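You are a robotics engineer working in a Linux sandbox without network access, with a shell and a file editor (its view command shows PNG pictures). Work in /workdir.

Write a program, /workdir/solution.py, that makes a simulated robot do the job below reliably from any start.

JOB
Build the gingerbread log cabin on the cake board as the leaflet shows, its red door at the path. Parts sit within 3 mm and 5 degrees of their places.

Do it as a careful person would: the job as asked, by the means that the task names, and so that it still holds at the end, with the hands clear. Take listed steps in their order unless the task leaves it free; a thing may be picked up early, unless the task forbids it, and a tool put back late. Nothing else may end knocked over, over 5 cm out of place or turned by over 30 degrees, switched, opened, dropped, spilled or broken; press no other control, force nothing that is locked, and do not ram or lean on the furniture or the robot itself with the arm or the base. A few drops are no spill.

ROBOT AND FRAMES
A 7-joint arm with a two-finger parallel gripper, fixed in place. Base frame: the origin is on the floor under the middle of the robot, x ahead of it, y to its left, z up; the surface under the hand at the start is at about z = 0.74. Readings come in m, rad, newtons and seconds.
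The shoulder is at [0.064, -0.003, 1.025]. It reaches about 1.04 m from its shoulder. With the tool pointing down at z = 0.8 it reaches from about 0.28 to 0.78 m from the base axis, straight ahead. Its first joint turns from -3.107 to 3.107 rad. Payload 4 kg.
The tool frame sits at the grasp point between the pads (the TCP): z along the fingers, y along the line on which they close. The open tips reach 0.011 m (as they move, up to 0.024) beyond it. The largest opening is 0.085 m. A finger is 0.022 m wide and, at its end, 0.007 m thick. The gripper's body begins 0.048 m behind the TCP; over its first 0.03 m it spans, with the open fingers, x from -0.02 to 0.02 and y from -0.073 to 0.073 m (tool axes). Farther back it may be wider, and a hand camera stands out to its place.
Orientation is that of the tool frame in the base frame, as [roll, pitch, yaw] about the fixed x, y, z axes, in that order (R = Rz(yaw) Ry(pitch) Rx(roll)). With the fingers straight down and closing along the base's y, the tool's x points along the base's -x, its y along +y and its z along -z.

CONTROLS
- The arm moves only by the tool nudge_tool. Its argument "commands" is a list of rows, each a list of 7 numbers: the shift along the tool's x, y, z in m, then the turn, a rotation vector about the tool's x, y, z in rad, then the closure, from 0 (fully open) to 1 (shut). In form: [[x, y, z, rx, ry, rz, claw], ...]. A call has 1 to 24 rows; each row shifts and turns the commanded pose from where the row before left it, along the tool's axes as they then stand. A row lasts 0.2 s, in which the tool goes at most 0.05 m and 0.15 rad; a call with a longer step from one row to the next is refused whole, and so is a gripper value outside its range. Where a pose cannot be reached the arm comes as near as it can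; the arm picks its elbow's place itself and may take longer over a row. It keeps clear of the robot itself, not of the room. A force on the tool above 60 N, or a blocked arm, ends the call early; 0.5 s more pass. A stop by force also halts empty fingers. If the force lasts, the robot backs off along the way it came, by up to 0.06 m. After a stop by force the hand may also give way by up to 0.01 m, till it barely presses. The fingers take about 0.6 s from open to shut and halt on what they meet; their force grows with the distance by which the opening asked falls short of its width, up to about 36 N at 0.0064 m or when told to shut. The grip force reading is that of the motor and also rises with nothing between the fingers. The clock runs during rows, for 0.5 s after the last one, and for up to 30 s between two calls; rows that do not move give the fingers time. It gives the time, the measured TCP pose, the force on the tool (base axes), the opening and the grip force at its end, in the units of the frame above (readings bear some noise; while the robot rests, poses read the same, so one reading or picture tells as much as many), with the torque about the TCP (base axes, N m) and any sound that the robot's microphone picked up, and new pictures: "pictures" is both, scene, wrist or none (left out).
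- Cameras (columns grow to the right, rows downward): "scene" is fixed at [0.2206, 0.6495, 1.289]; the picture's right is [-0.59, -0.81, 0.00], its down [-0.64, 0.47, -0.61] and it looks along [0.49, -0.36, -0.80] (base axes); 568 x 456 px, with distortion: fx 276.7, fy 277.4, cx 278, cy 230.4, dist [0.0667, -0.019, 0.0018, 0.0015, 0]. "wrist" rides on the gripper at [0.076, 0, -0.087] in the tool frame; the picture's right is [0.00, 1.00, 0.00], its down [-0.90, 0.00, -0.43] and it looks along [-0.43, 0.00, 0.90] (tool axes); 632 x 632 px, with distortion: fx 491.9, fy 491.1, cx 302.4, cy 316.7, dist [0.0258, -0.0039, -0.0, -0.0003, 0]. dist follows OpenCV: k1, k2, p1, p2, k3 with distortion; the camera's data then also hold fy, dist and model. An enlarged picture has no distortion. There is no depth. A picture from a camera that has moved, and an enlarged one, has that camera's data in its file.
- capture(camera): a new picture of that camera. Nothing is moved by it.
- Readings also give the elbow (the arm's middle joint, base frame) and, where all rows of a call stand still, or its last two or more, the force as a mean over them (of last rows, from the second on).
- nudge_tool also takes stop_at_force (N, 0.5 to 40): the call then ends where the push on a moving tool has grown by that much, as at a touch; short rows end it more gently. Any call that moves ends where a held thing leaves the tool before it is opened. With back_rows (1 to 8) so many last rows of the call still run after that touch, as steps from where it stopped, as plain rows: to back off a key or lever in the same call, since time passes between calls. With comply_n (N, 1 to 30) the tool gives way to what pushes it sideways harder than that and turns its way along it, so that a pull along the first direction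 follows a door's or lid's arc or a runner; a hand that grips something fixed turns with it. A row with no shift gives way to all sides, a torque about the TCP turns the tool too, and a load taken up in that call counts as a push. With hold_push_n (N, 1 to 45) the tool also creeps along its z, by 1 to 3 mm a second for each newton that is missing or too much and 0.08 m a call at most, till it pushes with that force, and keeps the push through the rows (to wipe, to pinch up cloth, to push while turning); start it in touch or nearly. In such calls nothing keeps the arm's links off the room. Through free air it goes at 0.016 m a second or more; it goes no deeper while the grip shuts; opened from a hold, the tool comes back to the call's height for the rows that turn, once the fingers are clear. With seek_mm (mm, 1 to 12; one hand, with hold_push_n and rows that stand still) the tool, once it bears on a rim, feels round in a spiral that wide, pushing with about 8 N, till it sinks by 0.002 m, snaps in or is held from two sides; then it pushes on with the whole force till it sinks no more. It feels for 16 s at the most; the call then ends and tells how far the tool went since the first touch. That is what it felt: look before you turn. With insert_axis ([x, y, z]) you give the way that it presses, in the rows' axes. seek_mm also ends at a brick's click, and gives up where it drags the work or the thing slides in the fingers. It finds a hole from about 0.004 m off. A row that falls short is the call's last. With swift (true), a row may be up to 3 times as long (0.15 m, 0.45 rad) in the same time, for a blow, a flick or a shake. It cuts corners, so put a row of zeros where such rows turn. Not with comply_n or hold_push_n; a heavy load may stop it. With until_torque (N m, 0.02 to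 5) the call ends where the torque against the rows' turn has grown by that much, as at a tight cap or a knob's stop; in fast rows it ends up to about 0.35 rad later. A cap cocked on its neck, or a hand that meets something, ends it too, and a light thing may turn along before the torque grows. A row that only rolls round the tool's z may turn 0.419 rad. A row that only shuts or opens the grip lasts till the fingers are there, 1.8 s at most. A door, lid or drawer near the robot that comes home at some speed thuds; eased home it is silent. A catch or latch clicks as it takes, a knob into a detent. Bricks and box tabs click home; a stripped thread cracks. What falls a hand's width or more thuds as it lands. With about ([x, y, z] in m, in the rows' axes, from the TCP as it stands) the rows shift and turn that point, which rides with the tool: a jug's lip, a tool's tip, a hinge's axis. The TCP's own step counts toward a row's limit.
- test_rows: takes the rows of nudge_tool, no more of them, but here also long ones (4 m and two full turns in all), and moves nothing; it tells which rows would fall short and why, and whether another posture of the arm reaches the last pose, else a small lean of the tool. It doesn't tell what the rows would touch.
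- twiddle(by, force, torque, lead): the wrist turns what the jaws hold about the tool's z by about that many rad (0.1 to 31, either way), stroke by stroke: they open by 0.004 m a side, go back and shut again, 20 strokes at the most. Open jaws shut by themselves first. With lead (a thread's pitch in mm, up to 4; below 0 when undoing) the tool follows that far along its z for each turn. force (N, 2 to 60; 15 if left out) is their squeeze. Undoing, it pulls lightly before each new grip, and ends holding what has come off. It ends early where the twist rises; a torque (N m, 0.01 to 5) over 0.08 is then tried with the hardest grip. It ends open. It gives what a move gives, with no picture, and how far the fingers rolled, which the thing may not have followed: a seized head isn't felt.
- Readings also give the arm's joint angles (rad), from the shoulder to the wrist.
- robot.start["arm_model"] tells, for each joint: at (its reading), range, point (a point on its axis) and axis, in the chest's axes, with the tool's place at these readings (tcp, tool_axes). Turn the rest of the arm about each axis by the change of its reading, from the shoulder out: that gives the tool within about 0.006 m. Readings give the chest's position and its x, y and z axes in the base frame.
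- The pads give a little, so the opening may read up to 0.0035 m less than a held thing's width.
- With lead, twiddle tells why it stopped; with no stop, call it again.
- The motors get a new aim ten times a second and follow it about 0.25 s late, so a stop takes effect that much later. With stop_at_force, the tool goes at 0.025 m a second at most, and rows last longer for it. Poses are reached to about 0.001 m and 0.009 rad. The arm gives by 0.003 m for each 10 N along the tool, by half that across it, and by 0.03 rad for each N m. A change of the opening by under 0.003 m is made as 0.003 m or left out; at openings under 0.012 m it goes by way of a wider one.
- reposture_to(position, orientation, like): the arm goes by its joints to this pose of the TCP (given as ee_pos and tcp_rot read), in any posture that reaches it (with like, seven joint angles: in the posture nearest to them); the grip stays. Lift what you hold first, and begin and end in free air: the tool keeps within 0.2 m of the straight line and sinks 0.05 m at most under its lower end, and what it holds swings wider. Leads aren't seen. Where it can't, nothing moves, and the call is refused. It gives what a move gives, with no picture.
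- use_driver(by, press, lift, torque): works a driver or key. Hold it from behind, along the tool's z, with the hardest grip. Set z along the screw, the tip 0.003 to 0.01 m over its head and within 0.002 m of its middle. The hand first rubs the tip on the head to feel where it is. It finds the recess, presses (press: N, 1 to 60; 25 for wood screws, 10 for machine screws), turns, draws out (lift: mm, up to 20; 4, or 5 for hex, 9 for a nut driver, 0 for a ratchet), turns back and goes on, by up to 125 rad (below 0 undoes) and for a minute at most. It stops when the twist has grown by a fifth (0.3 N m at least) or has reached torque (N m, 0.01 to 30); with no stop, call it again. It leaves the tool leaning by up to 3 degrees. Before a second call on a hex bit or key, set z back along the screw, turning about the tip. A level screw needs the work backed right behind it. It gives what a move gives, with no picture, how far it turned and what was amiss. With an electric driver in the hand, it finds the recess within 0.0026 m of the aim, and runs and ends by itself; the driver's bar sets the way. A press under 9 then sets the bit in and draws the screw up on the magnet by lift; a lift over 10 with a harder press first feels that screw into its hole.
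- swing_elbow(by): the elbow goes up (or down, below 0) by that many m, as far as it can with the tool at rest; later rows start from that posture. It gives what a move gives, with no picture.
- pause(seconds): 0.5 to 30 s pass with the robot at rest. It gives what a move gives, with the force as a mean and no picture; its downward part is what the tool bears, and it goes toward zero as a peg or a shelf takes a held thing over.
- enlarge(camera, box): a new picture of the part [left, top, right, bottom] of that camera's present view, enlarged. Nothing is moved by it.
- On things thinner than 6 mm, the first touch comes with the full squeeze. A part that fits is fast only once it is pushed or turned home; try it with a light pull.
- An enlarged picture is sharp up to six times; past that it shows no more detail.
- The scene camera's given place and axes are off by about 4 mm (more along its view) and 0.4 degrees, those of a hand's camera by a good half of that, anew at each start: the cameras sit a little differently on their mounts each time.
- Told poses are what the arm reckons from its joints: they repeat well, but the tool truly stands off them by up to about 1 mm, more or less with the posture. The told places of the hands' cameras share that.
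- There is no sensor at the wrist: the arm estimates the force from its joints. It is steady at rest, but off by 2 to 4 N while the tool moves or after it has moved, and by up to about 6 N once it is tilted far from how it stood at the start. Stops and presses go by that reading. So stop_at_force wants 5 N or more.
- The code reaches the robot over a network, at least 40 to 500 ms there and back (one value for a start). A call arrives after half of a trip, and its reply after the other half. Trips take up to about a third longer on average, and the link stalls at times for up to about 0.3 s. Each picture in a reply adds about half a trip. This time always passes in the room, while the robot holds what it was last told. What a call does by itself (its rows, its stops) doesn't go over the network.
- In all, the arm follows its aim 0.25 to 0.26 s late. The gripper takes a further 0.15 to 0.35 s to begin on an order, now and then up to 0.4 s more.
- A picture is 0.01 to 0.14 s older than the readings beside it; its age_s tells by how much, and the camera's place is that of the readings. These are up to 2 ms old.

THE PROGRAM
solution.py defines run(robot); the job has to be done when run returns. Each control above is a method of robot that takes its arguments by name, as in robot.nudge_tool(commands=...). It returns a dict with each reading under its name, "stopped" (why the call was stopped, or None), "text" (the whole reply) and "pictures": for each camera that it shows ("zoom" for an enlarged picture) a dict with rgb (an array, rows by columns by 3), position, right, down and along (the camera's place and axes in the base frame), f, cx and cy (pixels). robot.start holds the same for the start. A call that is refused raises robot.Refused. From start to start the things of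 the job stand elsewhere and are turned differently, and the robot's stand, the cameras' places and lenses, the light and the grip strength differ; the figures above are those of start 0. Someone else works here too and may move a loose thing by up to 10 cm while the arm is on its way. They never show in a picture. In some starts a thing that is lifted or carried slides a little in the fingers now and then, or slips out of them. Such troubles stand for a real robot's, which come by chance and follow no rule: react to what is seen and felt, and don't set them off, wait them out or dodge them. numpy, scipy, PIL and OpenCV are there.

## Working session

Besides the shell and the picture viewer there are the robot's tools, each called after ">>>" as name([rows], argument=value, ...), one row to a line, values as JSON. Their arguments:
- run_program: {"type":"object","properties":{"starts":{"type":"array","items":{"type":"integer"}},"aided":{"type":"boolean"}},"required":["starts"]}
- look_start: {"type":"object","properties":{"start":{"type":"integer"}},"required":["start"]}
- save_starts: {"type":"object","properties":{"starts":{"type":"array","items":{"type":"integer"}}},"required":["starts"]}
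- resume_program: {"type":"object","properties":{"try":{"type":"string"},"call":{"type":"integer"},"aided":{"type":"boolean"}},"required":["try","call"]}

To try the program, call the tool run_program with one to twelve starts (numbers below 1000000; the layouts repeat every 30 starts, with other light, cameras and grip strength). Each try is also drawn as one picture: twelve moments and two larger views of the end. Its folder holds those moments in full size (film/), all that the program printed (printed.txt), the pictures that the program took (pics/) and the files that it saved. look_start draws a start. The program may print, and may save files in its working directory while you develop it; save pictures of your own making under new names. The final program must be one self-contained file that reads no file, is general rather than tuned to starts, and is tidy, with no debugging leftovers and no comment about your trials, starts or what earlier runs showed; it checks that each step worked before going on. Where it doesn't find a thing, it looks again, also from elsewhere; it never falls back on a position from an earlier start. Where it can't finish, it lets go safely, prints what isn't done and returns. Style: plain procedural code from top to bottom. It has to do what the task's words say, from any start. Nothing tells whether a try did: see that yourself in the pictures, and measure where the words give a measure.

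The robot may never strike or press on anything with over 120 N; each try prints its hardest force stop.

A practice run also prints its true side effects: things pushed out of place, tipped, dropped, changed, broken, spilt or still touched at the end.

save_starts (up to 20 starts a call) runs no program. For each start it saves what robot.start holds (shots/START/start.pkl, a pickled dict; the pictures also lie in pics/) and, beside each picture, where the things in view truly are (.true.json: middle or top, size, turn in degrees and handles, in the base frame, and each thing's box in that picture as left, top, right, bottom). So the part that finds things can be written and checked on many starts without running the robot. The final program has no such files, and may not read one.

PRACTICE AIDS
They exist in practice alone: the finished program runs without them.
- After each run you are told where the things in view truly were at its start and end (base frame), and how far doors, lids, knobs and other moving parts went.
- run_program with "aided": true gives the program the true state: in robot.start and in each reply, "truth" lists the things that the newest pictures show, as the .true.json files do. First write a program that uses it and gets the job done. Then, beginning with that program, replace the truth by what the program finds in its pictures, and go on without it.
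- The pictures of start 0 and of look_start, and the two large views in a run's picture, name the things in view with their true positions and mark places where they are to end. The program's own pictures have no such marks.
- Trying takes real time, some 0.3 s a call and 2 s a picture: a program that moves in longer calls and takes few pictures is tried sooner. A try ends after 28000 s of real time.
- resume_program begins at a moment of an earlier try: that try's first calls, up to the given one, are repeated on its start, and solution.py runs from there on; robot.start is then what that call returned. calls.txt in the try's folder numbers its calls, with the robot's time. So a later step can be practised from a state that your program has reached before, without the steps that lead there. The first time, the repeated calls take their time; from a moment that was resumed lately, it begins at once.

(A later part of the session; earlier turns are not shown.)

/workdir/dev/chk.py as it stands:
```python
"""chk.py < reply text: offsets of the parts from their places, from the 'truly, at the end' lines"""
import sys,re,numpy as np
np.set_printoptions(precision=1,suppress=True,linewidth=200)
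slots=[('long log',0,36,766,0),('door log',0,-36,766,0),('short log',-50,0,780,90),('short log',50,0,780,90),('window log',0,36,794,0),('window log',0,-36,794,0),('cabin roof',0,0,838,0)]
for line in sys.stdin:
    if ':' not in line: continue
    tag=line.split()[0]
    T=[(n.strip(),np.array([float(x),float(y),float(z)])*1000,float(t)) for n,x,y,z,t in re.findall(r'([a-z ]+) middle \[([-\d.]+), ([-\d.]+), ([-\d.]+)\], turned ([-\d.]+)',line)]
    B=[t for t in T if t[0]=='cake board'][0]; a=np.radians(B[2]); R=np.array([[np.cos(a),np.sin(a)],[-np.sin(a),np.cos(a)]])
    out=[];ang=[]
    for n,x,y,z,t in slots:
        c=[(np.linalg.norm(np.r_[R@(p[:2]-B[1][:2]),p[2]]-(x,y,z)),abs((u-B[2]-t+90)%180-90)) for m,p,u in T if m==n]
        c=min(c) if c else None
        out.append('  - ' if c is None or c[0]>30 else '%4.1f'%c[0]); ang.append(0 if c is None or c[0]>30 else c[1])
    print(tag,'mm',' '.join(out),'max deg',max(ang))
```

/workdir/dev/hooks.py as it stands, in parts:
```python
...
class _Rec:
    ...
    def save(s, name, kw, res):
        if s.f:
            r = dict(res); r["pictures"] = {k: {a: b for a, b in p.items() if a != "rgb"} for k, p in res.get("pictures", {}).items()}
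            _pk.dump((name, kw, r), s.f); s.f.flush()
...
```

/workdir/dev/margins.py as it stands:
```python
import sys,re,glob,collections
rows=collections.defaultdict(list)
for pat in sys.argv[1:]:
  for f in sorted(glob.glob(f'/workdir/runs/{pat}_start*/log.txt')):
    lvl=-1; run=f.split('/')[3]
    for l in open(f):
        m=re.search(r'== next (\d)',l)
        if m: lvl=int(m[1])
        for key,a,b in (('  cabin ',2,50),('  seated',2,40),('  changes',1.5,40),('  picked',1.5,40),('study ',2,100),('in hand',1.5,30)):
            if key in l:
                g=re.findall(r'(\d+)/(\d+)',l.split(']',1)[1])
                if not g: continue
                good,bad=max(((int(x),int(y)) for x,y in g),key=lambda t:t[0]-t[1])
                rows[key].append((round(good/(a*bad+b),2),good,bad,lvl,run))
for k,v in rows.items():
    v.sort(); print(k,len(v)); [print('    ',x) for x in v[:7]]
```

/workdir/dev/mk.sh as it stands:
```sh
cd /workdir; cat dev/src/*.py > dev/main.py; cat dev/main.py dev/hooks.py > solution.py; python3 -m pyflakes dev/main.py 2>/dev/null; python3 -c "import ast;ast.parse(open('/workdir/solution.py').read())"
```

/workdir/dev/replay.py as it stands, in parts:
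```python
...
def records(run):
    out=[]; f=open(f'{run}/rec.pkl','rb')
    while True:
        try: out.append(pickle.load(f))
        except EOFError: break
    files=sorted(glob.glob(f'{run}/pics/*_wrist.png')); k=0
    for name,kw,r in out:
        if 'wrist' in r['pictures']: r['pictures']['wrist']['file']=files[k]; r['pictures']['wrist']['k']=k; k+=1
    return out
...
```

>>> run_program(starts=[221,222,223,224,225,226,227,228,229])

```text
start 221: the program ran to its end; ended at 328 s after 108 calls; force stops 0; side effects: none; picture: runs/042_start221/film.png
truly, at the start (base frame, m): cake board middle [0.489, 0.221, 0.764], turned -62.0 degrees; door log middle [0.32, 0.386, 0.754], turned 130.0 degrees; long log middle [0.636, -0.08, 0.754], turned 148.0 degrees; short log middle [0.287, 0.524, 0.754], turned 72.0 degrees; window log middle [0.26, 0.345, 0.754], turned 118.0 degrees; short log middle [0.889, -0.001, 0.754], turned 21.0 degrees; window log middle [0.374, 0.445, 0.754], turned -82.0 degrees; cabin roof middle [0.683, 0.033, 0.784], turned -39.0 degrees; cabin leaflet middle [0.626, 0.367, 0.888], turned -45.0 degrees
truly, at the end (base frame, m): cake board middle [0.489, 0.221, 0.764], turned -62.0 degrees; door log middle [0.457, 0.203, 0.766], turned -62.0 degrees; long log middle [0.521, 0.238, 0.766], turned -62.0 degrees; short log middle [0.465, 0.264, 0.78], turned 28.0 degrees; window log middle [0.458, 0.203, 0.794], turned -62.0 degrees; window log middle [0.52, 0.237, 0.794], turned 118.0 degrees; cabin roof middle [0.489, 0.22, 0.838], turned -62.0 degrees; cabin leaflet middle [0.626, 0.367, 0.888], turned -45.0 degrees
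The cabin is built.

start 222: the program ran to its end; ended at 311 s after 105 calls; force stops 0; side effects: none; picture: runs/042_start222/film.png
truly, at the start (base frame, m): cake board middle [0.566, 0.221, 0.764], turned -31.0 degrees; door log middle [0.386, 0.365, 0.754], turned -44.0 degrees; long log middle [0.71, -0.072, 0.754], turned 135.0 degrees; short log middle [0.317, 0.514, 0.754], turned 31.0 degrees; window log middle [0.333, 0.333, 0.754], turned -46.0 degrees; short log middle [0.89, 0.007, 0.754], turned -130.0 degrees; window log middle [0.427, 0.466, 0.754], turned -170.0 degrees; cabin roof middle [0.735, 0.067, 0.784], turned -34.0 degrees; cabin leaflet middle [0.735, 0.323, 0.888], turned -42.0 degrees
truly, at the end (base frame, m): cake board middle [0.566, 0.221, 0.764], turned -31.0 degrees; door log middle [0.548, 0.19, 0.766], turned 149.0 degrees; long log middle [0.584, 0.252, 0.766], turned 149.0 degrees; short log middle [0.523, 0.246, 0.78], turned 59.0 degrees; window log middle [0.548, 0.19, 0.794], turned 149.0 degrees; window log middle [0.584, 0.251, 0.794], turned 150.0 degrees; cabin roof middle [0.566, 0.221, 0.838], turned -31.0 degrees; cabin leaflet middle [0.735, 0.323, 0.888], turned -42.0 degrees
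The cabin is built.

start 223: the program ran to its end; ended at 311 s after 116 calls; force stops 0; side effects: none; picture: runs/042_start223/film.png
truly, at the start (base frame, m): cake board middle [0.573, 0.128, 0.764], turned 122.0 degrees; door log middle [0.36, 0.328, 0.754], turned -38.0 degrees; long log middle [0.711, -0.082, 0.754], turned -29.0 degrees; short log middle [0.211, 0.381, 0.754], turned -9.0 degrees; window log middle [0.33, 0.264, 0.754], turned -26.0 degrees; short log middle [0.954, 0.044, 0.754], turned 178.0 degrees; window log middle [0.469, 0.396, 0.754], turned 143.0 degrees; cabin roof middle [0.803, -0.007, 0.784], turned -36.0 degrees
truly, at the end (base frame, m): cake board middle [0.573, 0.128, 0.764], turned 122.0 degrees; window log middle [0.541, 0.109, 0.794], turned -58.0 degrees; short log middle [0.546, 0.17, 0.78], turned -149.0 degrees; window log middle [0.602, 0.146, 0.794], turned 122.0 degrees; cabin roof middle [0.571, 0.128, 0.838], turned -58.0 degrees; cabin leaflet middle [0.689, 0.312, 0.888], turned -45.0 degrees
The cabin is built.

start 224: the program ran to its end; ended at 322 s after 114 calls; force stops 0; side effects: none; picture: runs/042_start224/film.png
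truly, at the start (base frame, m): cake board middle [0.582, 0.188, 0.764], turned -60.0 degrees; door log middle [0.423, 0.341, 0.754], turned -45.0 degrees; long log middle [0.764, -0.132, 0.754], turned 144.0 degrees; short log middle [0.402, 0.561, 0.754], turned 91.0 degrees; window log middle [0.419, 0.393, 0.754], turned -45.0 degrees; short log middle [0.885, -0.084, 0.754], turned 33.0 degrees; window log middle [0.504, 0.487, 0.754], turned -127.0 degrees; cabin roof middle [0.774, 0.04, 0.784], turned 168.0 degrees
truly, at the end (base frame, m): cake board middle [0.582, 0.188, 0.764], turned -60.0 degrees; door log middle [0.551, 0.17, 0.766], turned 120.0 degrees; long log middle [0.613, 0.206, 0.766], turned -60.0 degrees; short log middle [0.557, 0.231, 0.78], turned 30.0 degrees; window log middle [0.613, 0.204, 0.794], turned 120.0 degrees; window log middle [0.551, 0.169, 0.794], turned 120.0 degrees; cabin roof middle [0.582, 0.187, 0.838], turned 120.0 degrees; cabin leaflet middle [0.744, 0.323, 0.888], turned -45.0 degrees
The cabin is built.

start 225: the program ran to its end; ended at 305 s after 112 calls; force stops 0; side effects: none; picture: runs/042_start225/film.png
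truly, at the start (base frame, m): cake board middle [0.611, 0.28, 0.764], turned -50.0 degrees; door log middle [0.41, 0.443, 0.754], turned -33.0 degrees; long log middle [0.693, 0.02, 0.754], turned -54.0 degrees; short log middle [0.312, 0.603, 0.754], turned -43.0 degrees; window log middle [0.367, 0.378, 0.754], turned -19.0 degrees; short log middle [0.847, -0.039, 0.754], turned 32.0 degrees; window log middle [0.436, 0.516, 0.754], turned 116.0 degrees; cabin roof middle [0.759, 0.131, 0.784], turned 140.0 degrees; cabin leaflet middle [0.737, 0.402, 0.888], turned -46.0 degrees
truly, at the end (base frame, m): cake board middle [0.611, 0.28, 0.764], turned -50.0 degrees; door log middle [0.584, 0.257, 0.766], turned 130.0 degrees; long log middle [0.639, 0.303, 0.766], turned 130.0 degrees; short log middle [0.579, 0.318, 0.78], turned -140.0 degrees; window log middle [0.584, 0.257, 0.794], turned 130.0 degrees; short log middle [0.643, 0.242, 0.78], turned 40.0 degrees; window log middle [0.638, 0.303, 0.794], turned -50.0 degrees; cabin roof middle [0.611, 0.28, 0.838], turned -50.0 degrees; cabin leaflet middle [0.737, 0.402, 0.888], turned -46.0 degrees
The cabin is built.

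start 226: the program ran to its end; ended at 324 s after 104 calls; force stops 0; side effects: none; picture: runs/042_start226/film.png
truly, at the start (base frame, m): cake board middle [0.61, 0.25, 0.764], turned -48.0 degrees; door log middle [0.439, 0.392, 0.754], turned -43.0 degrees; long log middle [0.702, 0.011, 0.754], turned -46.0 degrees; short log middle [0.425, 0.572, 0.754], turned 26.0 degrees; window log middle [0.396, 0.362, 0.754], turned -49.0 degrees; short log middle [0.904, -0.057, 0.754], turned -164.0 degrees; window log middle [0.469, 0.445, 0.754], turned -45.0 degrees; cabin roof middle [0.83, 0.085, 0.784], turned -38.0 degrees
truly, at the end (base frame, m): cake board middle [0.611, 0.25, 0.764], turned -48.0 degrees; door log middle [0.584, 0.226, 0.766], turned 132.0 degrees; long log middle [0.637, 0.274, 0.766], turned 132.0 degrees; short log middle [0.577, 0.288, 0.78], turned 42.0 degrees; window log middle [0.584, 0.226, 0.794], turned 131.0 degrees; window log middle [0.638, 0.274, 0.794], turned 132.0 degrees; cabin roof middle [0.611, 0.25, 0.838], turned -49.0 degrees; cabin leaflet middle [0.746, 0.398, 0.888], turned -45.0 degrees
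The cabin is built.

start 227: the program ran to its end; ended at 343 s after 109 calls; force stops 0; side effects: none; picture: runs/042_start227/film.png
truly, at the start (base frame, m): cake board middle [0.514, 0.322, 0.764], turned -45.0 degrees; door log middle [0.298, 0.454, 0.754], turned -56.0 degrees; long log middle [0.501, 0.157, 0.754], turned -37.0 degrees; short log middle [0.199, 0.578, 0.754], turned -97.0 degrees; window log middle [0.268, 0.395, 0.754], turned -53.0 degrees; short log middle [0.751, 0.0, 0.754], turned -121.0 degrees; window log middle [0.331, 0.644, 0.754], turned 23.0 degrees; cabin roof middle [0.687, 0.131, 0.784], turned 46.0 degrees; cabin leaflet middle [0.646, 0.432, 0.888], turned -44.0 degrees
truly, at the end (base frame, m): cake board middle [0.514, 0.322, 0.764], turned -45.0 degrees; door log middle [0.488, 0.296, 0.766], turned 135.0 degrees; long log middle [0.539, 0.348, 0.766], turned 135.0 degrees; short log middle [0.479, 0.357, 0.78], turned -135.0 degrees; window log middle [0.54, 0.347, 0.794], turned 135.0 degrees; window log middle [0.489, 0.296, 0.794], turned -45.0 degrees; cabin roof middle [0.514, 0.321, 0.838], turned -45.0 degrees; cabin leaflet middle [0.646, 0.432, 0.888], turned -44.0 degrees
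The cabin is built.

start 228: the program ran to its end; ended at 337 s after 123 calls; force stops 0; side effects: none; picture: runs/042_start228/film.png
truly, at the start (base frame, m): cake board middle [0.501, 0.31, 0.764], turned -52.0 degrees; door log middle [0.296, 0.426, 0.754], turned 122.0 degrees; long log middle [0.619, 0.097, 0.754], turned 130.0 degrees; short log middle [0.191, 0.558, 0.754], turned -157.0 degrees; window log middle [0.198, 0.419, 0.754], turned -36.0 degrees; short log middle [0.836, 0.073, 0.754], turned -134.0 degrees; window log middle [0.306, 0.61, 0.754], turned -50.0 degrees; cabin roof middle [0.726, 0.131, 0.784], turned -39.0 degrees; cabin leaflet middle [0.62, 0.451, 0.888], turned -43.0 degrees
truly, at the end (base frame, m): cake board middle [0.501, 0.31, 0.764], turned -52.0 degrees; door log middle [0.472, 0.287, 0.766], turned -52.0 degrees; long log middle [0.529, 0.331, 0.766], turned -52.0 degrees; short log middle [0.469, 0.349, 0.78], turned -142.0 degrees; window log middle [0.472, 0.288, 0.794], turned 128.0 degrees; short log middle [0.53, 0.269, 0.78], turned -142.0 degrees; window log middle [0.528, 0.331, 0.794], turned 128.0 degrees; cabin roof middle [0.499, 0.31, 0.838], turned 128.0 degrees; cabin leaflet middle [0.62, 0.451, 0.888], turned -43.0 degrees
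The cabin is built.

start 229: the program ran to its end; ended at 305 s after 111 calls; force stops 0; side effects: none; picture: runs/042_start229/film.png
truly, at the start (base frame, m): cake board middle [0.531, 0.339, 0.764], turned -32.0 degrees; door log middle [0.361, 0.49, 0.754], turned -56.0 degrees; long log middle [0.639, 0.108, 0.754], turned -43.0 degrees; short log middle [0.238, 0.548, 0.754], turned 11.0 degrees; window log middle [0.316, 0.429, 0.754], turned 142.0 degrees; short log middle [0.781, -0.011, 0.754], turned 50.0 degrees; window log middle [0.41, 0.639, 0.754], turned 160.0 degrees; cabin roof middle [0.756, 0.159, 0.784], turned -33.0 degrees; cabin leaflet middle [0.665, 0.469, 0.888], turned -46.0 degrees
truly, at the end (base frame, m): cake board middle [0.531, 0.339, 0.764], turned -32.0 degrees; door log middle [0.513, 0.309, 0.766], turned 148.0 degrees; long log middle [0.55, 0.37, 0.766], turned 148.0 degrees; short log middle [0.489, 0.365, 0.78], turned 59.0 degrees; window log middle [0.55, 0.369, 0.794], turned -32.0 degrees; window log middle [0.513, 0.309, 0.794], turned -32.0 degrees; cabin roof middle [0.532, 0.339, 0.838], turned -32.0 degrees; cabin leaflet middle [0.665, 0.469, 0.888], turned -46.0 degrees
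The cabin is built.
```

```bash
cd /workdir && python3 dev/chk.py <<'EOF'
212 : cake board middle [0.563, 0.239, 0.764], turned -52.0 degrees; short log middle [0.532, 0.279, 0.78], turned 38.0 degrees; window log middle [0.534, 0.218, 0.794], turned 128.0 degrees; window log middle [0.59, 0.261, 0.794], turned 128.0 degrees; cabin roof middle [0.562, 0.239, 0.838], turned 128.0 degrees
213 : cake board middle [0.703, 0.282, 0.764], turned -44.0 degrees; door log middle [0.678, 0.256, 0.766], turned 136.0 degrees; long log middle [0.728, 0.308, 0.766], turned 136.0 degrees; short log middle [0.666, 0.316, 0.78], turned -134.0 degrees; window log middle [0.726, 0.308, 0.794], turned -44.0 degrees; window log middle [0.678, 0.256, 0.794], turned 136.0 degrees; cabin roof middle [0.702, 0.282, 0.838], turned 136.0 degrees
214 : cake board middle [0.563, 0.218, 0.764], turned -40.0 degrees; door log middle [0.539, 0.191, 0.766], turned 140.0 degrees; long log middle [0.586, 0.245, 0.766], turned -40.0 degrees; short log middle [0.525, 0.25, 0.78], turned -130.0 degrees; window log middle [0.586, 0.245, 0.794], turned 140.0 degrees; window log middle [0.541, 0.19, 0.794], turned -40.0 degrees; cabin roof middle [0.564, 0.217, 0.838], turned -40.0 degrees
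215 : cake board middle [0.501, 0.299, 0.764], turned -40.0 degrees; door log middle [0.477, 0.271, 0.766], turned 140.0 degrees; long log middle [0.523, 0.326, 0.766], turned 140.0 degrees; short log middle [0.462, 0.331, 0.78], turned -130.0 degrees; window log middle [0.523, 0.326, 0.794], turned -40.0 degrees; short log middle [0.539, 0.267, 0.78], turned -130.0 degrees; window log middle [0.477, 0.272, 0.794], turned -40.0 degrees; cabin roof middle [0.5, 0.299, 0.838], turned -40.0 degrees
216 : cake board middle [0.531, 0.214, 0.764], turned -41.0 degrees; door log middle [0.508, 0.187, 0.766], turned 140.0 degrees; long log middle [0.555, 0.242, 0.766], turned -40.0 degrees; short log middle [0.493, 0.246, 0.78], turned -130.0 degrees; window log middle [0.509, 0.187, 0.794], turned 140.0 degrees; window log middle [0.554, 0.241, 0.794], turned 140.0 degrees; cabin roof middle [0.532, 0.214, 0.838], turned -40.0 degrees
217 : cake board middle [0.651, 0.23, 0.764], turned 151.0 degrees; door log middle [0.669, 0.262, 0.766], turned 151.0 degrees; long log middle [0.635, 0.199, 0.766], turned -29.0 degrees; short log middle [0.695, 0.207, 0.78], turned 61.0 degrees; window log middle [0.635, 0.199, 0.794], turned 152.0 degrees; short log middle [0.608, 0.254, 0.78], turned -119.0 degrees; window log middle [0.669, 0.263, 0.794], turned -28.0 degrees; cabin roof middle [0.651, 0.23, 0.838], turned 152.0 degrees
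218 : cake board middle [0.63, 0.203, 0.764], turned -47.0 degrees; door log middle [0.604, 0.179, 0.766], turned -46.0 degrees; window log middle [0.603, 0.178, 0.794], turned 134.0 degrees; cabin roof middle [0.629, 0.203, 0.838], turned 134.0 degrees
219 : cake board middle [0.525, 0.281, 0.764], turned -132.0 degrees; door log middle [0.498, 0.304, 0.766], turned -132.0 degrees; long log middle [0.552, 0.257, 0.766], turned 49.0 degrees; short log middle [0.558, 0.318, 0.78], turned 139.0 degrees; window log middle [0.552, 0.257, 0.794], turned 49.0 degrees; short log middle [0.492, 0.243, 0.78], turned 139.0 degrees; window log middle [0.499, 0.303, 0.794], turned 49.0 degrees; cabin roof middle [0.525, 0.28, 0.838], turned -131.0 degrees
220 : cake board middle [0.582, 0.325, 0.764], turned -44.0 degrees; door log middle [0.557, 0.299, 0.766], turned 136.0 degrees; long log middle [0.607, 0.35, 0.766], turned -44.0 degrees; short log middle [0.545, 0.359, 0.78], turned 46.0 degrees; window log middle [0.556, 0.299, 0.794], turned 136.0 degrees; short log middle [0.617, 0.289, 0.78], turned 46.0 degrees; window log middle [0.605, 0.35, 0.794], turned 136.0 degrees; cabin roof middle [0.581, 0.325, 0.838], turned 136.0 degrees
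221 : cake board middle [0.489, 0.221, 0.764], turned -62.0 degrees; door log middle [0.457, 0.203, 0.766], turned -62.0 degrees; long log middle [0.521, 0.238, 0.766], turned -62.0 degrees; short log middle [0.465, 0.264, 0.78], turned 28.0 degrees; window log middle [0.458, 0.203, 0.794], turned -62.0 degrees; window log middle [0.52, 0.237, 0.794], turned 118.0 degrees; cabin roof middle [0.489, 0.22, 0.838], turned -62.0 degrees
222 : cake board middle [0.566, 0.221, 0.764], turned -31.0 degrees; door log middle [0.548, 0.19, 0.766], turned 149.0 degrees; long log middle [0.584, 0.252, 0.766], turned 149.0 degrees; short log middle [0.523, 0.246, 0.78], turned 59.0 degrees; window log middle [0.548, 0.19, 0.794], turned 149.0 degrees; window log middle [0.584, 0.251, 0.794], turned 150.0 degrees; cabin roof middle [0.566, 0.221, 0.838], turned -31.0 degrees
223 : cake board middle [0.573, 0.128, 0.764], turned 122.0 degrees; window log middle [0.541, 0.109, 0.794], turned -58.0 degrees; short log middle [0.546, 0.17, 0.78], turned -149.0 degrees; window log middle [0.602, 0.146, 0.794], turned 122.0 degrees; cabin roof middle [0.571, 0.128, 0.838], turned -58.0 degrees
224 : cake board middle [0.582, 0.188, 0.764], turned -60.0 degrees; door log middle [0.551, 0.17, 0.766], turned 120.0 degrees; long log middle [0.613, 0.206, 0.766], turned -60.0 degrees; short log middle [0.557, 0.231, 0.78], turned 30.0 degrees; window log middle [0.613, 0.204, 0.794], turned 120.0 degrees; window log middle [0.551, 0.169, 0.794], turned 120.0 degrees; cabin roof middle [0.582, 0.187, 0.838], turned 120.0 degrees
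225 : cake board middle [0.611, 0.28, 0.764], turned -50.0 degrees; door log middle [0.584, 0.257, 0.766], turned 130.0 degrees; long log middle [0.639, 0.303, 0.766], turned 130.0 degrees; short log middle [0.579, 0.318, 0.78], turned -140.0 degrees; window log middle [0.584, 0.257, 0.794], turned 130.0 degrees; short log middle [0.643, 0.242, 0.78], turned 40.0 degrees; window log middle [0.638, 0.303, 0.794], turned -50.0 degrees; cabin roof middle [0.611, 0.28, 0.838], turned -50.0 degrees
226 : cake board middle [0.611, 0.25, 0.764], turned -48.0 degrees; door log middle [0.584, 0.226, 0.766], turned 132.0 degrees; long log middle [0.637, 0.274, 0.766], turned 132.0 degrees; short log middle [0.577, 0.288, 0.78], turned 42.0 degrees; window log middle [0.584, 0.226, 0.794], turned 131.0 degrees; window log middle [0.638, 0.274, 0.794], turned 132.0 degrees; cabin roof middle [0.611, 0.25, 0.838], turned -49.0 degrees
227 : cake board middle [0.514, 0.322, 0.764], turned -45.0 degrees; door log middle [0.488, 0.296, 0.766], turned 135.0 degrees; long log middle [0.539, 0.348, 0.766], turned 135.0 degrees; short log middle [0.479, 0.357, 0.78], turned -135.0 degrees; window log middle [0.54, 0.347, 0.794], turned 135.0 degrees; window log middle [0.489, 0.296, 0.794], turned -45.0 degrees; cabin roof middle [0.514, 0.321, 0.838], turned -45.0 degrees
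228 : cake board middle [0.501, 0.31, 0.764], turned -52.0 degrees; door log middle [0.472, 0.287, 0.766], turned -52.0 degrees; long log middle [0.529, 0.331, 0.766], turned -52.0 degrees; short log middle [0.469, 0.349, 0.78], turned -142.0 degrees; window log middle [0.472, 0.288, 0.794], turned 128.0 degrees; short log middle [0.53, 0.269, 0.78], turned -142.0 degrees; window log middle [0.528, 0.331, 0.794], turned 128.0 degrees; cabin roof middle [0.499, 0.31, 0.838], turned 128.0 degrees
229 : cake board middle [0.531, 0.339, 0.764], turned -32.0 degrees; door log middle [0.513, 0.309, 0.766], turned 148.0 degrees; long log middle [0.55, 0.37, 0.766], turned 148.0 degrees; short log middle [0.489, 0.365, 0.78], turned 59.0 degrees; window log middle [0.55, 0.369, 0.794], turned -32.0 degrees; window log middle [0.513, 0.309, 0.794], turned -32.0 degrees; cabin roof middle [0.532, 0.339, 0.838], turned -32.0 degrees
EOF
for r in 041_start212 041_start217 042_start223; do echo "== $r"; ls runs/$r/pics/*wrist.png | sed 's#.*/##; s/_wrist.png//' | tr '\n' ' '; echo; done
```

```text
212 mm   -    -   0.6   -   1.4  1.3  1.0 max deg 0
213 mm  0.1  0.1  1.3   -   2.0  0.1  1.0 max deg 0.0
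214 mm  0.6  1.0  0.3   -   0.6  1.2  1.4 max deg 0.0
215 mm  1.3  1.0  0.7  0.3  1.3  1.0  1.0 max deg 0.0
216 mm  0.9  0.6  0.8   -   0.6  1.6  1.0 max deg 1.0
217 mm  1.5  0.8  1.3  0.8  1.5  1.6  0.0 max deg 1.0
218 mm   -   0.6   -    -    -   0.8  1.0 max deg 1.0
219 mm  0.3  1.1  0.5  1.0  0.3  2.2  1.0 max deg 1.0
220 mm  0.9  0.1  1.3  1.6  2.2  1.0  1.0 max deg 0.0
221 mm  0.2  1.1  1.3   -   1.2  1.4  1.0 max deg 0.0
222 mm  0.6  0.6  0.8   -   1.0  0.6  0.0 max deg 1.0
223 mm   -    -    -   0.6  1.5  1.9  2.0 max deg 1.0
224 mm  0.2  0.2  0.3   -   2.0  1.0  1.0 max deg 0.0
225 mm  0.4  0.6  0.3  0.3  0.6  0.6  0.0 max deg 0.0
226 mm  0.8  0.3  1.0   -   0.3  0.3  0.0 max deg 1.0
227 mm  0.7  0.8  0.5   -   0.7  0.7  1.0 max deg 0.0
228 mm  1.2  1.0  1.3  2.4  1.8  0.7  2.0 max deg 0.0
229 mm  0.5  1.2  0.6   -   0.5  1.2  1.0 max deg 1.0
== 041_start212
000 006 008 011 014 017 018 020 021 025 026 028 030 033 039 045 047 050 054 061 062 065 069 075 077 079 083 086 088 091 093 096 097 098 100 102 104 106 109 112 118 119 122 125 128 130 132 135 137 138 139 140 143 144 146 150 156 159 161 167 173 175 177 179 182 184 186 188 189 191 192 194 196 202 204 206 207 209 210 212 214 224 226 231 236 
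== 041_start217
000 006 008 011 014 015 017 018 020 022 023 025 028 032 039 042 044 050 056 057 060 065 071 073 075 079 085 087 089 094 100 101 104 107 113 116 118 122 124 127 129 131 132 134 135 136 139 142 144 147 148 149 150 152 154 158 164 
== 042_start223
000 006 008 011 013 015 017 018 024 026 031 032 035 039 046 049 051 056 063 064 067 071 077 078 081 092 094 098 104 106 109 112 118 121 123 127 133 134 137 140 146 
```

```bash
cd /workdir && python3 - <<'EOF'
from PIL import Image, ImageDraw
import glob
def sheet(run,sel,out,cols=6,size=260):
    fs=sorted(glob.glob(f'/workdir/runs/{run}/pics/*_wrist.png'))[sel]
    m=Image.new('RGB',(cols*size,size*((len(fs)+cols-1)//cols)))
    for i,f in enumerate(fs):
        im=Image.open(f).resize((size,size)); ImageDraw.Draw(im).text((4,4),f.split('/')[-1][:3],fill=(255,255,0))
        m.paste(im,(size*(i%cols),size*(i//cols)))
    m.save(out)
sheet('041_start217',slice(-30,None),'dev/a.png')
EOF
```

```text
(no output)
```

View /workdir/dev/a.png

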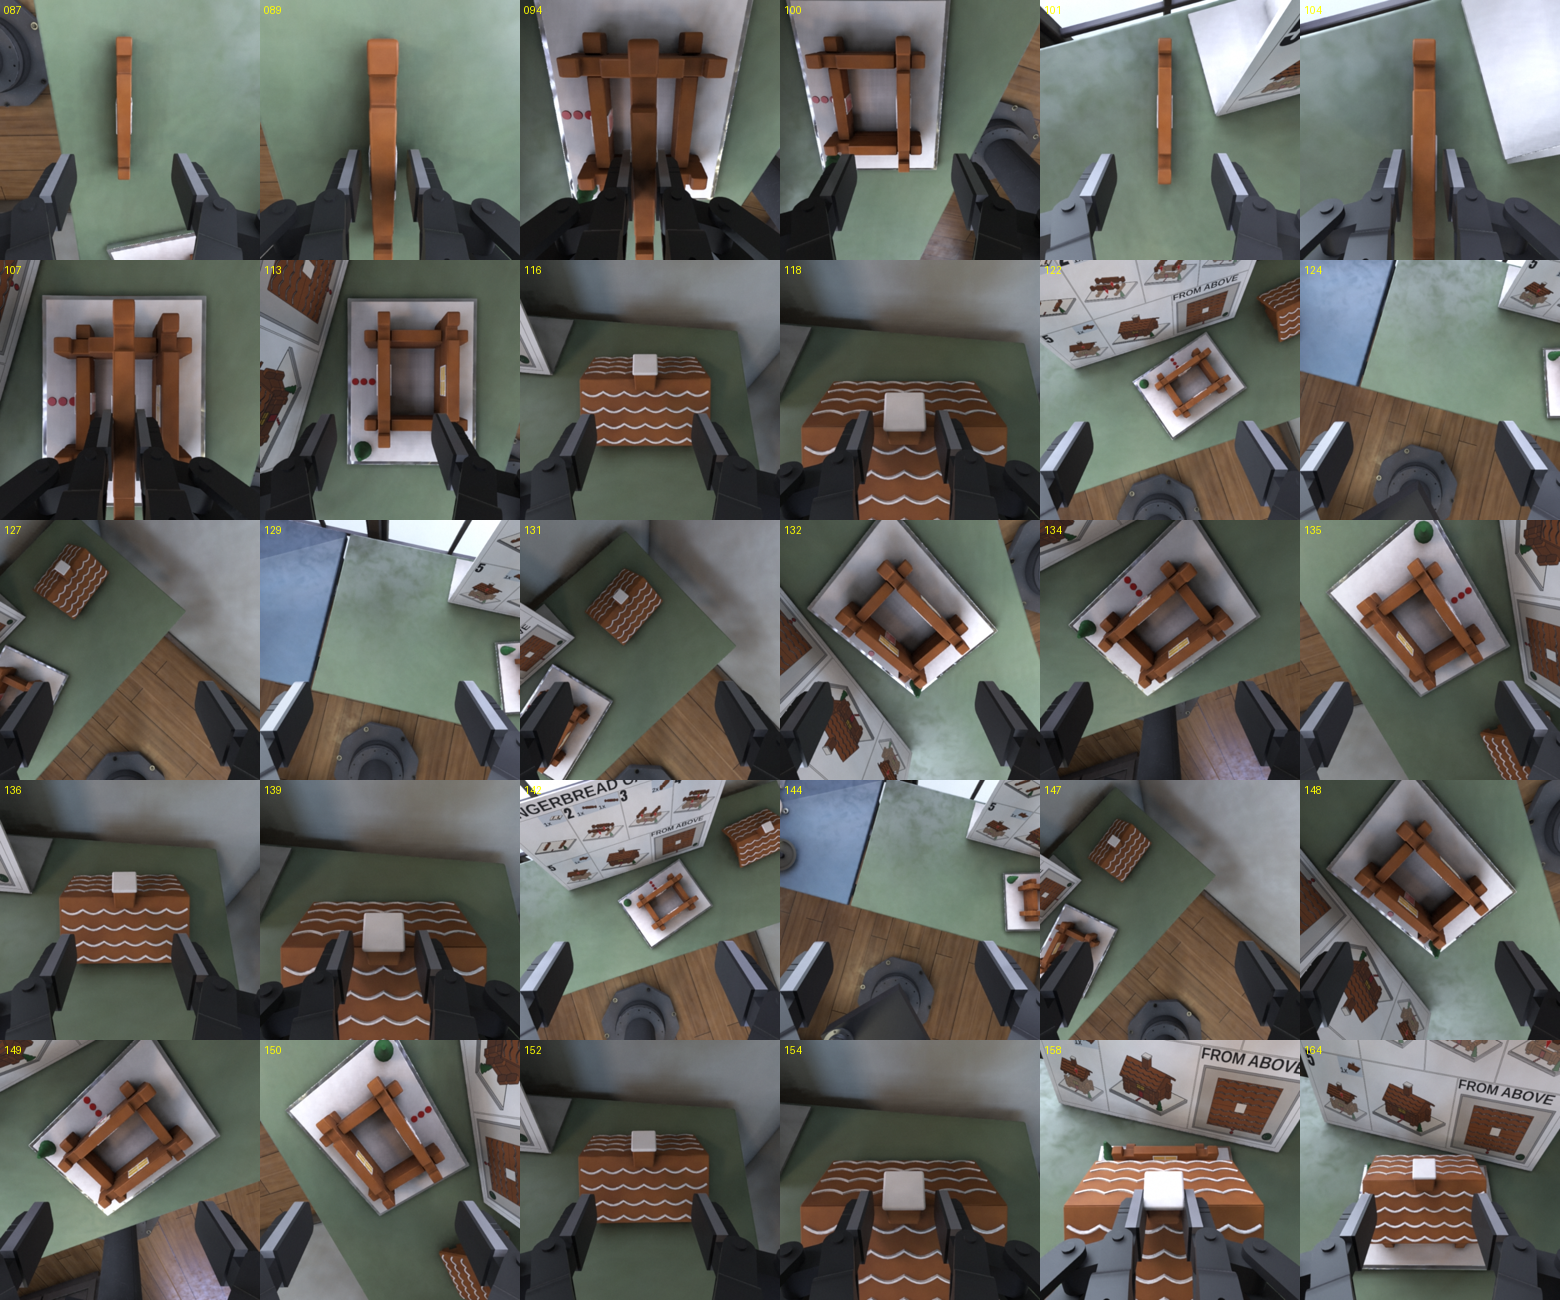

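```bash
cd /workdir && cat dev/replay.py; cat dev/util.py | head -60; cat dev/state.py | head -40; cat dev/ed.py
```

```text
"""python3 dev/replay.py RUN [pictures to show]: replays the run with the present code, drawing each agreement check"""
import sys,os; sys.path.insert(0,'/workdir/dev')
from off import *
import pickle
def records(run):
    out=[]; f=open(f'{run}/rec.pkl','rb')
    while True:
        try: out.append(pickle.load(f))
        except EOFError: break
    files=sorted(glob.glob(f'{run}/pics/*_wrist.png')); k=0
    for name,kw,r in out:
        if 'wrist' in r['pictures']: r['pictures']['wrist']['file']=files[k]; r['pictures']['wrist']['k']=k; k+=1
    return out
def with_rgb(r):
    r=dict(r); r['pictures']={k:dict(p) for k,p in r['pictures'].items()}
    if 'wrist' in r['pictures']: r['pictures']['wrist']['rgb']=cv2.imread(r['pictures']['wrist']['file'])[...,::-1].copy()
    return r
class End(BaseException): pass
class Fake:
    Refused=ValueError
    def __init__(s,run,stop=10**9): s.rec=records(run); s.start=with_rgb(s.rec[0][2]); s.i=0; s.stop=stop
    def __getattr__(s,name):
        def call(**kw):
            s.i+=1
            if s.i>=len(s.rec) or s.i>s.stop: raise End()
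            if s.rec[s.i][0]!=name or kw.get('pictures')!=s.rec[s.i][1].get('pictures'): print('DIVERGED at',s.i); raise End()
            return with_rgb(s.rec[s.i][2])
        return call
def replay(run,show=(),stop=10**9,src=None):
    G={'_REPLAY':1,'_LOGNAME':'/workdir/dev/replay.log','__name__':'x'}
    exec(compile(open(src).read() if src else open('/workdir/dev/main.py').read()+open('/workdir/dev/hooks.py').read(),'solution','exec'),G)
    ims={}; views={}; rv=G['read_view']; ag=G['agreement']; G['CHECKS']=[]
    def read_view(job):
        v=rv(job); v['k']=job.reading['pictures']['wrist']['k']; views[v['k']]=v; return v
    def agreement(vs,solids,others,*a):
        r=ag(vs,solids,others,*a); G['CHECKS'].append((sys._getframe(1).f_code.co_name,[v['k'] for v in vs],solids,list(others),r))
        for v in vs:
            if v['k'] in show and r[0]>0.3*r[1] : ims[v['k']]=draw(v,solids,others,ims.get(v['k']))
        return r
    G['read_view'],G['agreement']=read_view,agreement
    try: G['run'](Fake(run,stop))
    except End: pass
    except RuntimeError as e: print('raised',e)
    G['VIEWS']=views
    if show: sheet([ims.get(k,views[k]['rgb'][...,::-1].astype(np.uint8)) for k in show if k in views],min(len(show),3 if len(show)>4 else 2),632 if len(show)<=4 else 520,'/workdir/dev/a.png')
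    return G
if __name__=='__main__':
    run=sys.argv[1]; show=[int(a) for a in sys.argv[2:] if a!='own']
    rec=records(run); stop=max([i for i,r in enumerate(rec) if r[2]['pictures'].get('wrist',{}).get('k') in show] or [10**9])
    replay(run,show,stop,f'{run}/solution.py' if 'own' in sys.argv else None)
import json,cv2,numpy as np
def load(path):
    d=json.load(open(path+'.json'))
    p={k:(np.array(v,float) if isinstance(v,list) else v) for k,v in d.items()}
    p['rgb']=cv2.imread(path+'.png')[...,::-1].copy()
    return p
def project(p,P):
    d=np.asarray(P,float)-p['position']
    z=d@p['along']; x=d@p['right']/z; y=d@p['down']/z
    if 'dist' in p:
        k1,k2,p1,p2,k3=p['dist']; r2=x*x+y*y; g=1+k1*r2+k2*r2*r2+k3*r2**3
        x,y=x*g+2*p1*x*y+p2*(r2+2*x*x), y*g+p1*(r2+2*y*y)+2*p2*x*y
    return np.stack([p['cx']+p['f']*x,p['cy']+p.get('fy',p['f'])*y],-1)
def rect(p,o,u,v,ur,vr,s=10,grid=5):
    U,V=np.meshgrid(np.arange(ur[0]*s,ur[1]*s)/s,np.arange(vr[1]*s,vr[0]*s,-1)/s)
    q=project(p,np.array(o)+U[...,None]*np.array(u)/1000+V[...,None]*np.array(v)/1000).astype(np.float32)
    im=cv2.remap(p['rgb'],q[...,0],q[...,1],cv2.INTER_CUBIC)[...,::-1].copy()
    im=(255*(im/255.)**0.7).astype(np.uint8)
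    ov=im.copy()
    for a in range(ur[0]//grid*grid,ur[1],grid):
        x=int((a-ur[0])*s); cv2.line(ov,(x,0),(x,im.shape[0]),(255,255,0) if a%10==0 else (0,0,0),1)
    for a in range(vr[0]//grid*grid,vr[1],grid):
        y=int((vr[1]-a)*s); cv2.line(ov,(0,y),(im.shape[1],y),(255,255,0) if a%10==0 else (0,0,0),1)
    im=cv2.addWeighted(im,0.7,ov,0.3,0)
    for a in range(ur[0]//10*10,ur[1],10): cv2.putText(im,str(a),(int((a-ur[0])*s),12),0,0.4,(0,255,255),1)
    for a in range(vr[0]//10*10,vr[1],10): cv2.putText(im,str(a),(0,int((vr[1]-a)*s)),0,0.4,(0,255,255),1)
    return im
def ax(deg): 
    a=np.radians(deg); return np.array([np.cos(a),np.sin(a),0]),np.array([-np.sin(a),np.cos(a),0]),np.array([0,0,1.])
"""python3 dev/state.py RUN CALL BODY.py : builds solution.py = main + hooks + job state at that call (replayed) + body (defines go(job))"""
import sys; sys.path.insert(0,'/workdir/dev')
from replay import *
import pickle,base64
run,call,body=sys.argv[1],int(sys.argv[2]),sys.argv[3]
G=replay(run,(),call,f'{run}/solution.py' if 'own' in sys.argv else None)
job=G['_ST']['job']; d={k:v for k,v in vars(job).items() if k not in('robot','reading')}
s=open('/workdir/dev/main.py').read()+open('/workdir/dev/hooks.py').read()
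s+=f"\nimport base64\n_STATE=_pk.loads(base64.b64decode({base64.b64encode(pickle.dumps(d))!r}))\n"+open(body).read()
s+='''
def _run(robot):
    job=types.SimpleNamespace(**_STATE); job.robot=robot; job.reading=robot.start; job.tool=job.aim=tool_pose(robot.start); _ST["job"]=job
    go(job)
'''
open('/workdir/solution.py','w').write(s)
print('built',job.built,'held',job.held and job.held['kind'])
def edit(p,*pairs):
    p='/workdir/dev/src/'+p; s=open(p).read()
    for a,b in pairs:
        assert a in s,(p,a)
        s=s.replace(a,b)
    open(p,'w').write(s)
def between(p,a,b,new):
    p='/workdir/dev/src/'+p; s=open(p).read(); i=s.index(a); j=s.index(b,i) if b else len(s); open(p,'w').write(s[:i]+new+s[j:])
```

```bash
cd /workdir && sh dev/mk.sh && wc -l solution.py
```

```text
1493 solution.py
```

>>> run_program(starts=[217], aided=true)

```text
start 217: the program ran to its end; ended at 280 s after 101 calls; force stops 0; side effects: none; picture: runs/043_start217/film.png
truly, at the start (base frame, m): cake board middle [0.651, 0.23, 0.764], turned 151.0 degrees; door log middle [0.459, 0.427, 0.754], turned -54.0 degrees; long log middle [0.772, -0.005, 0.754], turned -44.0 degrees; short log middle [0.399, 0.59, 0.754], turned 105.0 degrees; window log middle [0.384, 0.381, 0.754], turned -46.0 degrees; short log middle [0.883, -0.078, 0.754], turned -96.0 degrees; window log middle [0.534, 0.553, 0.754], turned 29.0 degrees; cabin roof middle [0.934, 0.086, 0.784], turned 141.0 degrees; cabin leaflet middle [0.748, 0.394, 0.888], turned -45.0 degrees
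truly, at the end (base frame, m): cake board middle [0.651, 0.23, 0.764], turned 151.0 degrees; door log middle [0.669, 0.262, 0.766], turned 152.0 degrees; long log middle [0.634, 0.199, 0.766], turned -28.0 degrees; short log middle [0.696, 0.207, 0.78], turned 62.0 degrees; window log middle [0.635, 0.198, 0.794], turned 152.0 degrees; short log middle [0.608, 0.254, 0.78], turned -118.0 degrees; window log middle [0.669, 0.262, 0.794], turned -28.0 degrees; cabin roof middle [0.652, 0.23, 0.838], turned 152.0 degrees; cabin leaflet middle [0.748, 0.394, 0.888], turned -45.0 degrees
The cabin is built.
```

```bash
cd /workdir && cp dev/main.py solution.py; tail -16 runs/043_start217/log.txt | cut -c1-220; cat dev/off.py; python3 dev/margins.py '03*' '043' '028' | grep -A7 "picked\|changes\|in hand\|seated\|cabin"
```

```text
[ 86/p34  114s]   seated [-1.  -0.4 -0.6]mm [-0.  -0.6  0.3]deg 327/1 1
[ 86/p34  114s] == next 6 roof final cost 2.1 pitch 55 skew [-0. -0.  0.] open 39
[ 87/p34  114s] elbow [0.929, 0.803, 0.56] [0.709, 0.759, 0.131] [ 0.1 -0.  -0.1]
[ 88/p35  116s] joints [-0.545, 1.433, -1.213, 0.716, 0.349, 0.866, 1.161]
[ 88/p35  116s]   changes 0 mm2 149/8
[ 89/p35  117s] joints [-0.456, 1.489, -1.204, 0.597, 0.347, 0.874, 1.185]
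[ 90/p36  118s] joints [-0.34, 1.552, -1.203, 0.428, 0.339, 0.908, 1.218]
[ 91/p36  119s] joints [-0.339, 1.552, -1.203, 0.426, 0.337, 0.909, 1.218]
[ 92/p36  120s] joints [-0.337, 1.492, -1.189, 0.424, 0.33, 0.946, 1.173]
[ 92/p36  120s]   picked: moved [-0.9 -4.3  0. ] off plan [-0.6  0.   0.4]mm [ 0. -0.  0.]deg width 0.0231 0.0231 force 13.4 [-0.8, -0.4, 2.1] 106/42
[ 93/p36  122s] elbow [-0.337, 1.492, -1.189] [-0.201, 1.354, -0.108] [-0.2 -0.  -0. ]
[ 94/p37  126s]   in hand [-0.9  0.1 -0.2]mm [0.2 0.2 0. ]deg 24/67 26/64 21/70 TRUE [ 0.3 -0.6  0.5] tilt 0
[ 94/p37  126s]   cabin [-1.3  0.6  0. ]mm [0.  0.  0.3]deg 108/3
[ 96/p37  130s]   lowered to -0.6 off [ 0.5 -0.6] force [-1.5, 1.2, 7.2] [-0.346, 0.857, -0.496, 1.785, -1.351, 0.506, 2.381]
[ 99/p38  134s]   seated [-1.1  1.3 -1. ]mm [ 0.7  1.1 -0. ]deg 84/1 1
[101/p38  135s] end
import sys,glob,json,re,time; sys.path.insert(0,'/workdir/dev')
import numpy as np, cv2, types
from util import load
src=''.join(open(f).read() for f in sorted(glob.glob('/workdir/dev/src/*.py')))
open('/workdir/dev/main.py','w').write(src.rstrip()+'\n')
import main as M
from main import *
np.set_printoptions(precision=4,suppress=True,linewidth=170)
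def truth(s):
    th={}
    for c in ('scene','wrist'):
        for t in json.load(open(f'/workdir/shots/{s%30}/pics/000_{c}.true.json'))['things']: th[(t['name'],tuple(t['centre']))]=t
    return list(th.values())
def newjob():
    return types.SimpleNamespace(mount=np.eye(4),calibrated=False,height=0.74,built=0,held=None,parts=[])
def view_of(job,path,width=0.0853):
    p=load(path); T=np.eye(4); T[:3,:3]=Rotation.from_matrix(np.column_stack([p['right'],p['down'],p['along']])).as_matrix(); T[:3,3]=p['position']
    job.tool=T@inv(CAMERA); job.reading={'pictures':{'wrist':p},'grip_width':width}
    return read_view(job)
def draw(v,solids,others=(),im=None):
    if im is None:
        im=v['rgb'][...,::-1].astype(np.uint8).copy()
        cv2.drawContours(im,cv2.findContours(v['hidden'],cv2.RETR_LIST,cv2.CHAIN_APPROX_SIMPLE)[0],-1,(255,0,255),1)
    pts,e,n,off,ok,sc=match(v,solids,silhouette(v,others),0.0008)
    for q,o,k in zip(project(v,pts),off,ok):
        cv2.circle(im,tuple(np.round(q*8).astype(int)),7,(0,255,0) if k and abs(o)<0.8+0.0008*sc else (0,0,255),-1,shift=3)
    return im
def wire(im,v,solid,col=(255,255,0)):
    cv2.polylines(im,[cv2.convexHull(project(v,solid).round().astype(np.int32))],True,col,1)
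def sheet(ims,cols,size,out):
    ims=[cv2.resize(i,(size,size),interpolation=cv2.INTER_AREA) for i in ims]
    while len(ims)%cols: ims.append(np.zeros_like(ims[0]))
    cv2.imwrite(out,np.vstack([np.hstack(ims[i:i+cols]) for i in range(0,len(ims),cols)]))
  changes 408
     (1.72, 149, 31, 3, '039_start37')
     (2.38, 145, 14, 6, '030_start97')
     (2.38, 149, 15, 6, '030_start97')
     (2.56, 164, 16, 6, '030_start98')
     (2.86, 179, 15, 6, '034_start25')
     (2.87, 149, 8, 6, '043_start217')
     (2.87, 192, 18, 6, '038_start25')
  picked 400
     (1.03, 106, 42, 6, '043_start217')
     (1.39, 116, 29, 6, '039_start37')
     (1.76, 123, 20, 6, '039_start67')
     (1.76, 150, 30, 3, '039_start37')
     (2.03, 133, 17, 6, '030_start97')
     (3.75, 167, 3, 6, '034_start55')
     (3.88, 155, 0, 6, '038_start52')
in hand 365
     (0.2, 25, 64, 6, '039_start67')
     (0.2, 27, 69, 6, '030_start97')
     (0.21, 26, 64, 6, '043_start217')
     (1.37, 41, 0, 4, '028_start69')
     (1.53, 46, 0, 4, '028_start73')
     (1.63, 49, 0, 4, '028_start79')
     (1.67, 50, 0, 4, '028_start75')
  cabin  365
     (1.93, 108, 3, 6, '043_start217')
     (2.04, 106, 1, 6, '039_start37')
     (2.08, 104, 0, 6, '030_start97')
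     (2.12, 106, 0, 6, '039_start67')
     (2.48, 159, 7, 6, '030_start98')
     (2.8, 168, 5, 6, '030_start93')
     (2.86, 212, 12, 6, '034_start25')
  seated 359
     (1.34, 78, 9, 6, '030_start97')
     (1.71, 82, 4, 6, '039_start37')
     (1.89, 83, 2, 6, '039_start67')
     (2.0, 84, 1, 6, '043_start217')
     (2.22, 160, 16, 6, '030_start94')
     (2.23, 165, 17, 6, '038_start55')
     (2.24, 166, 17, 6, '038_start25')
```

```bash
cd /workdir && python3 dev/replay.py runs/043_start217 35 36 37 38; grep "survey\|study" runs/043_start217/log.txt | cut -c1-300
```

```text
[ 13/p 7   16s] study 3 views board [651.4 230.7 752.1]mm [  0.    0.  151.7]deg mount [0.9 2.2 1. ]mm [ 0.2 -0.  -0.1]deg 1547/3
[ 16/p10   28s] survey built 0 roof [935.5  90.4] 142; door [458.6 427.2] 127; window [532.5 554. ] 30; plain [772.1  -3.5] 137; window [383.5 380.3] 135; short [398.5 589.6] 105; short [885.3 -76.9] 85
```

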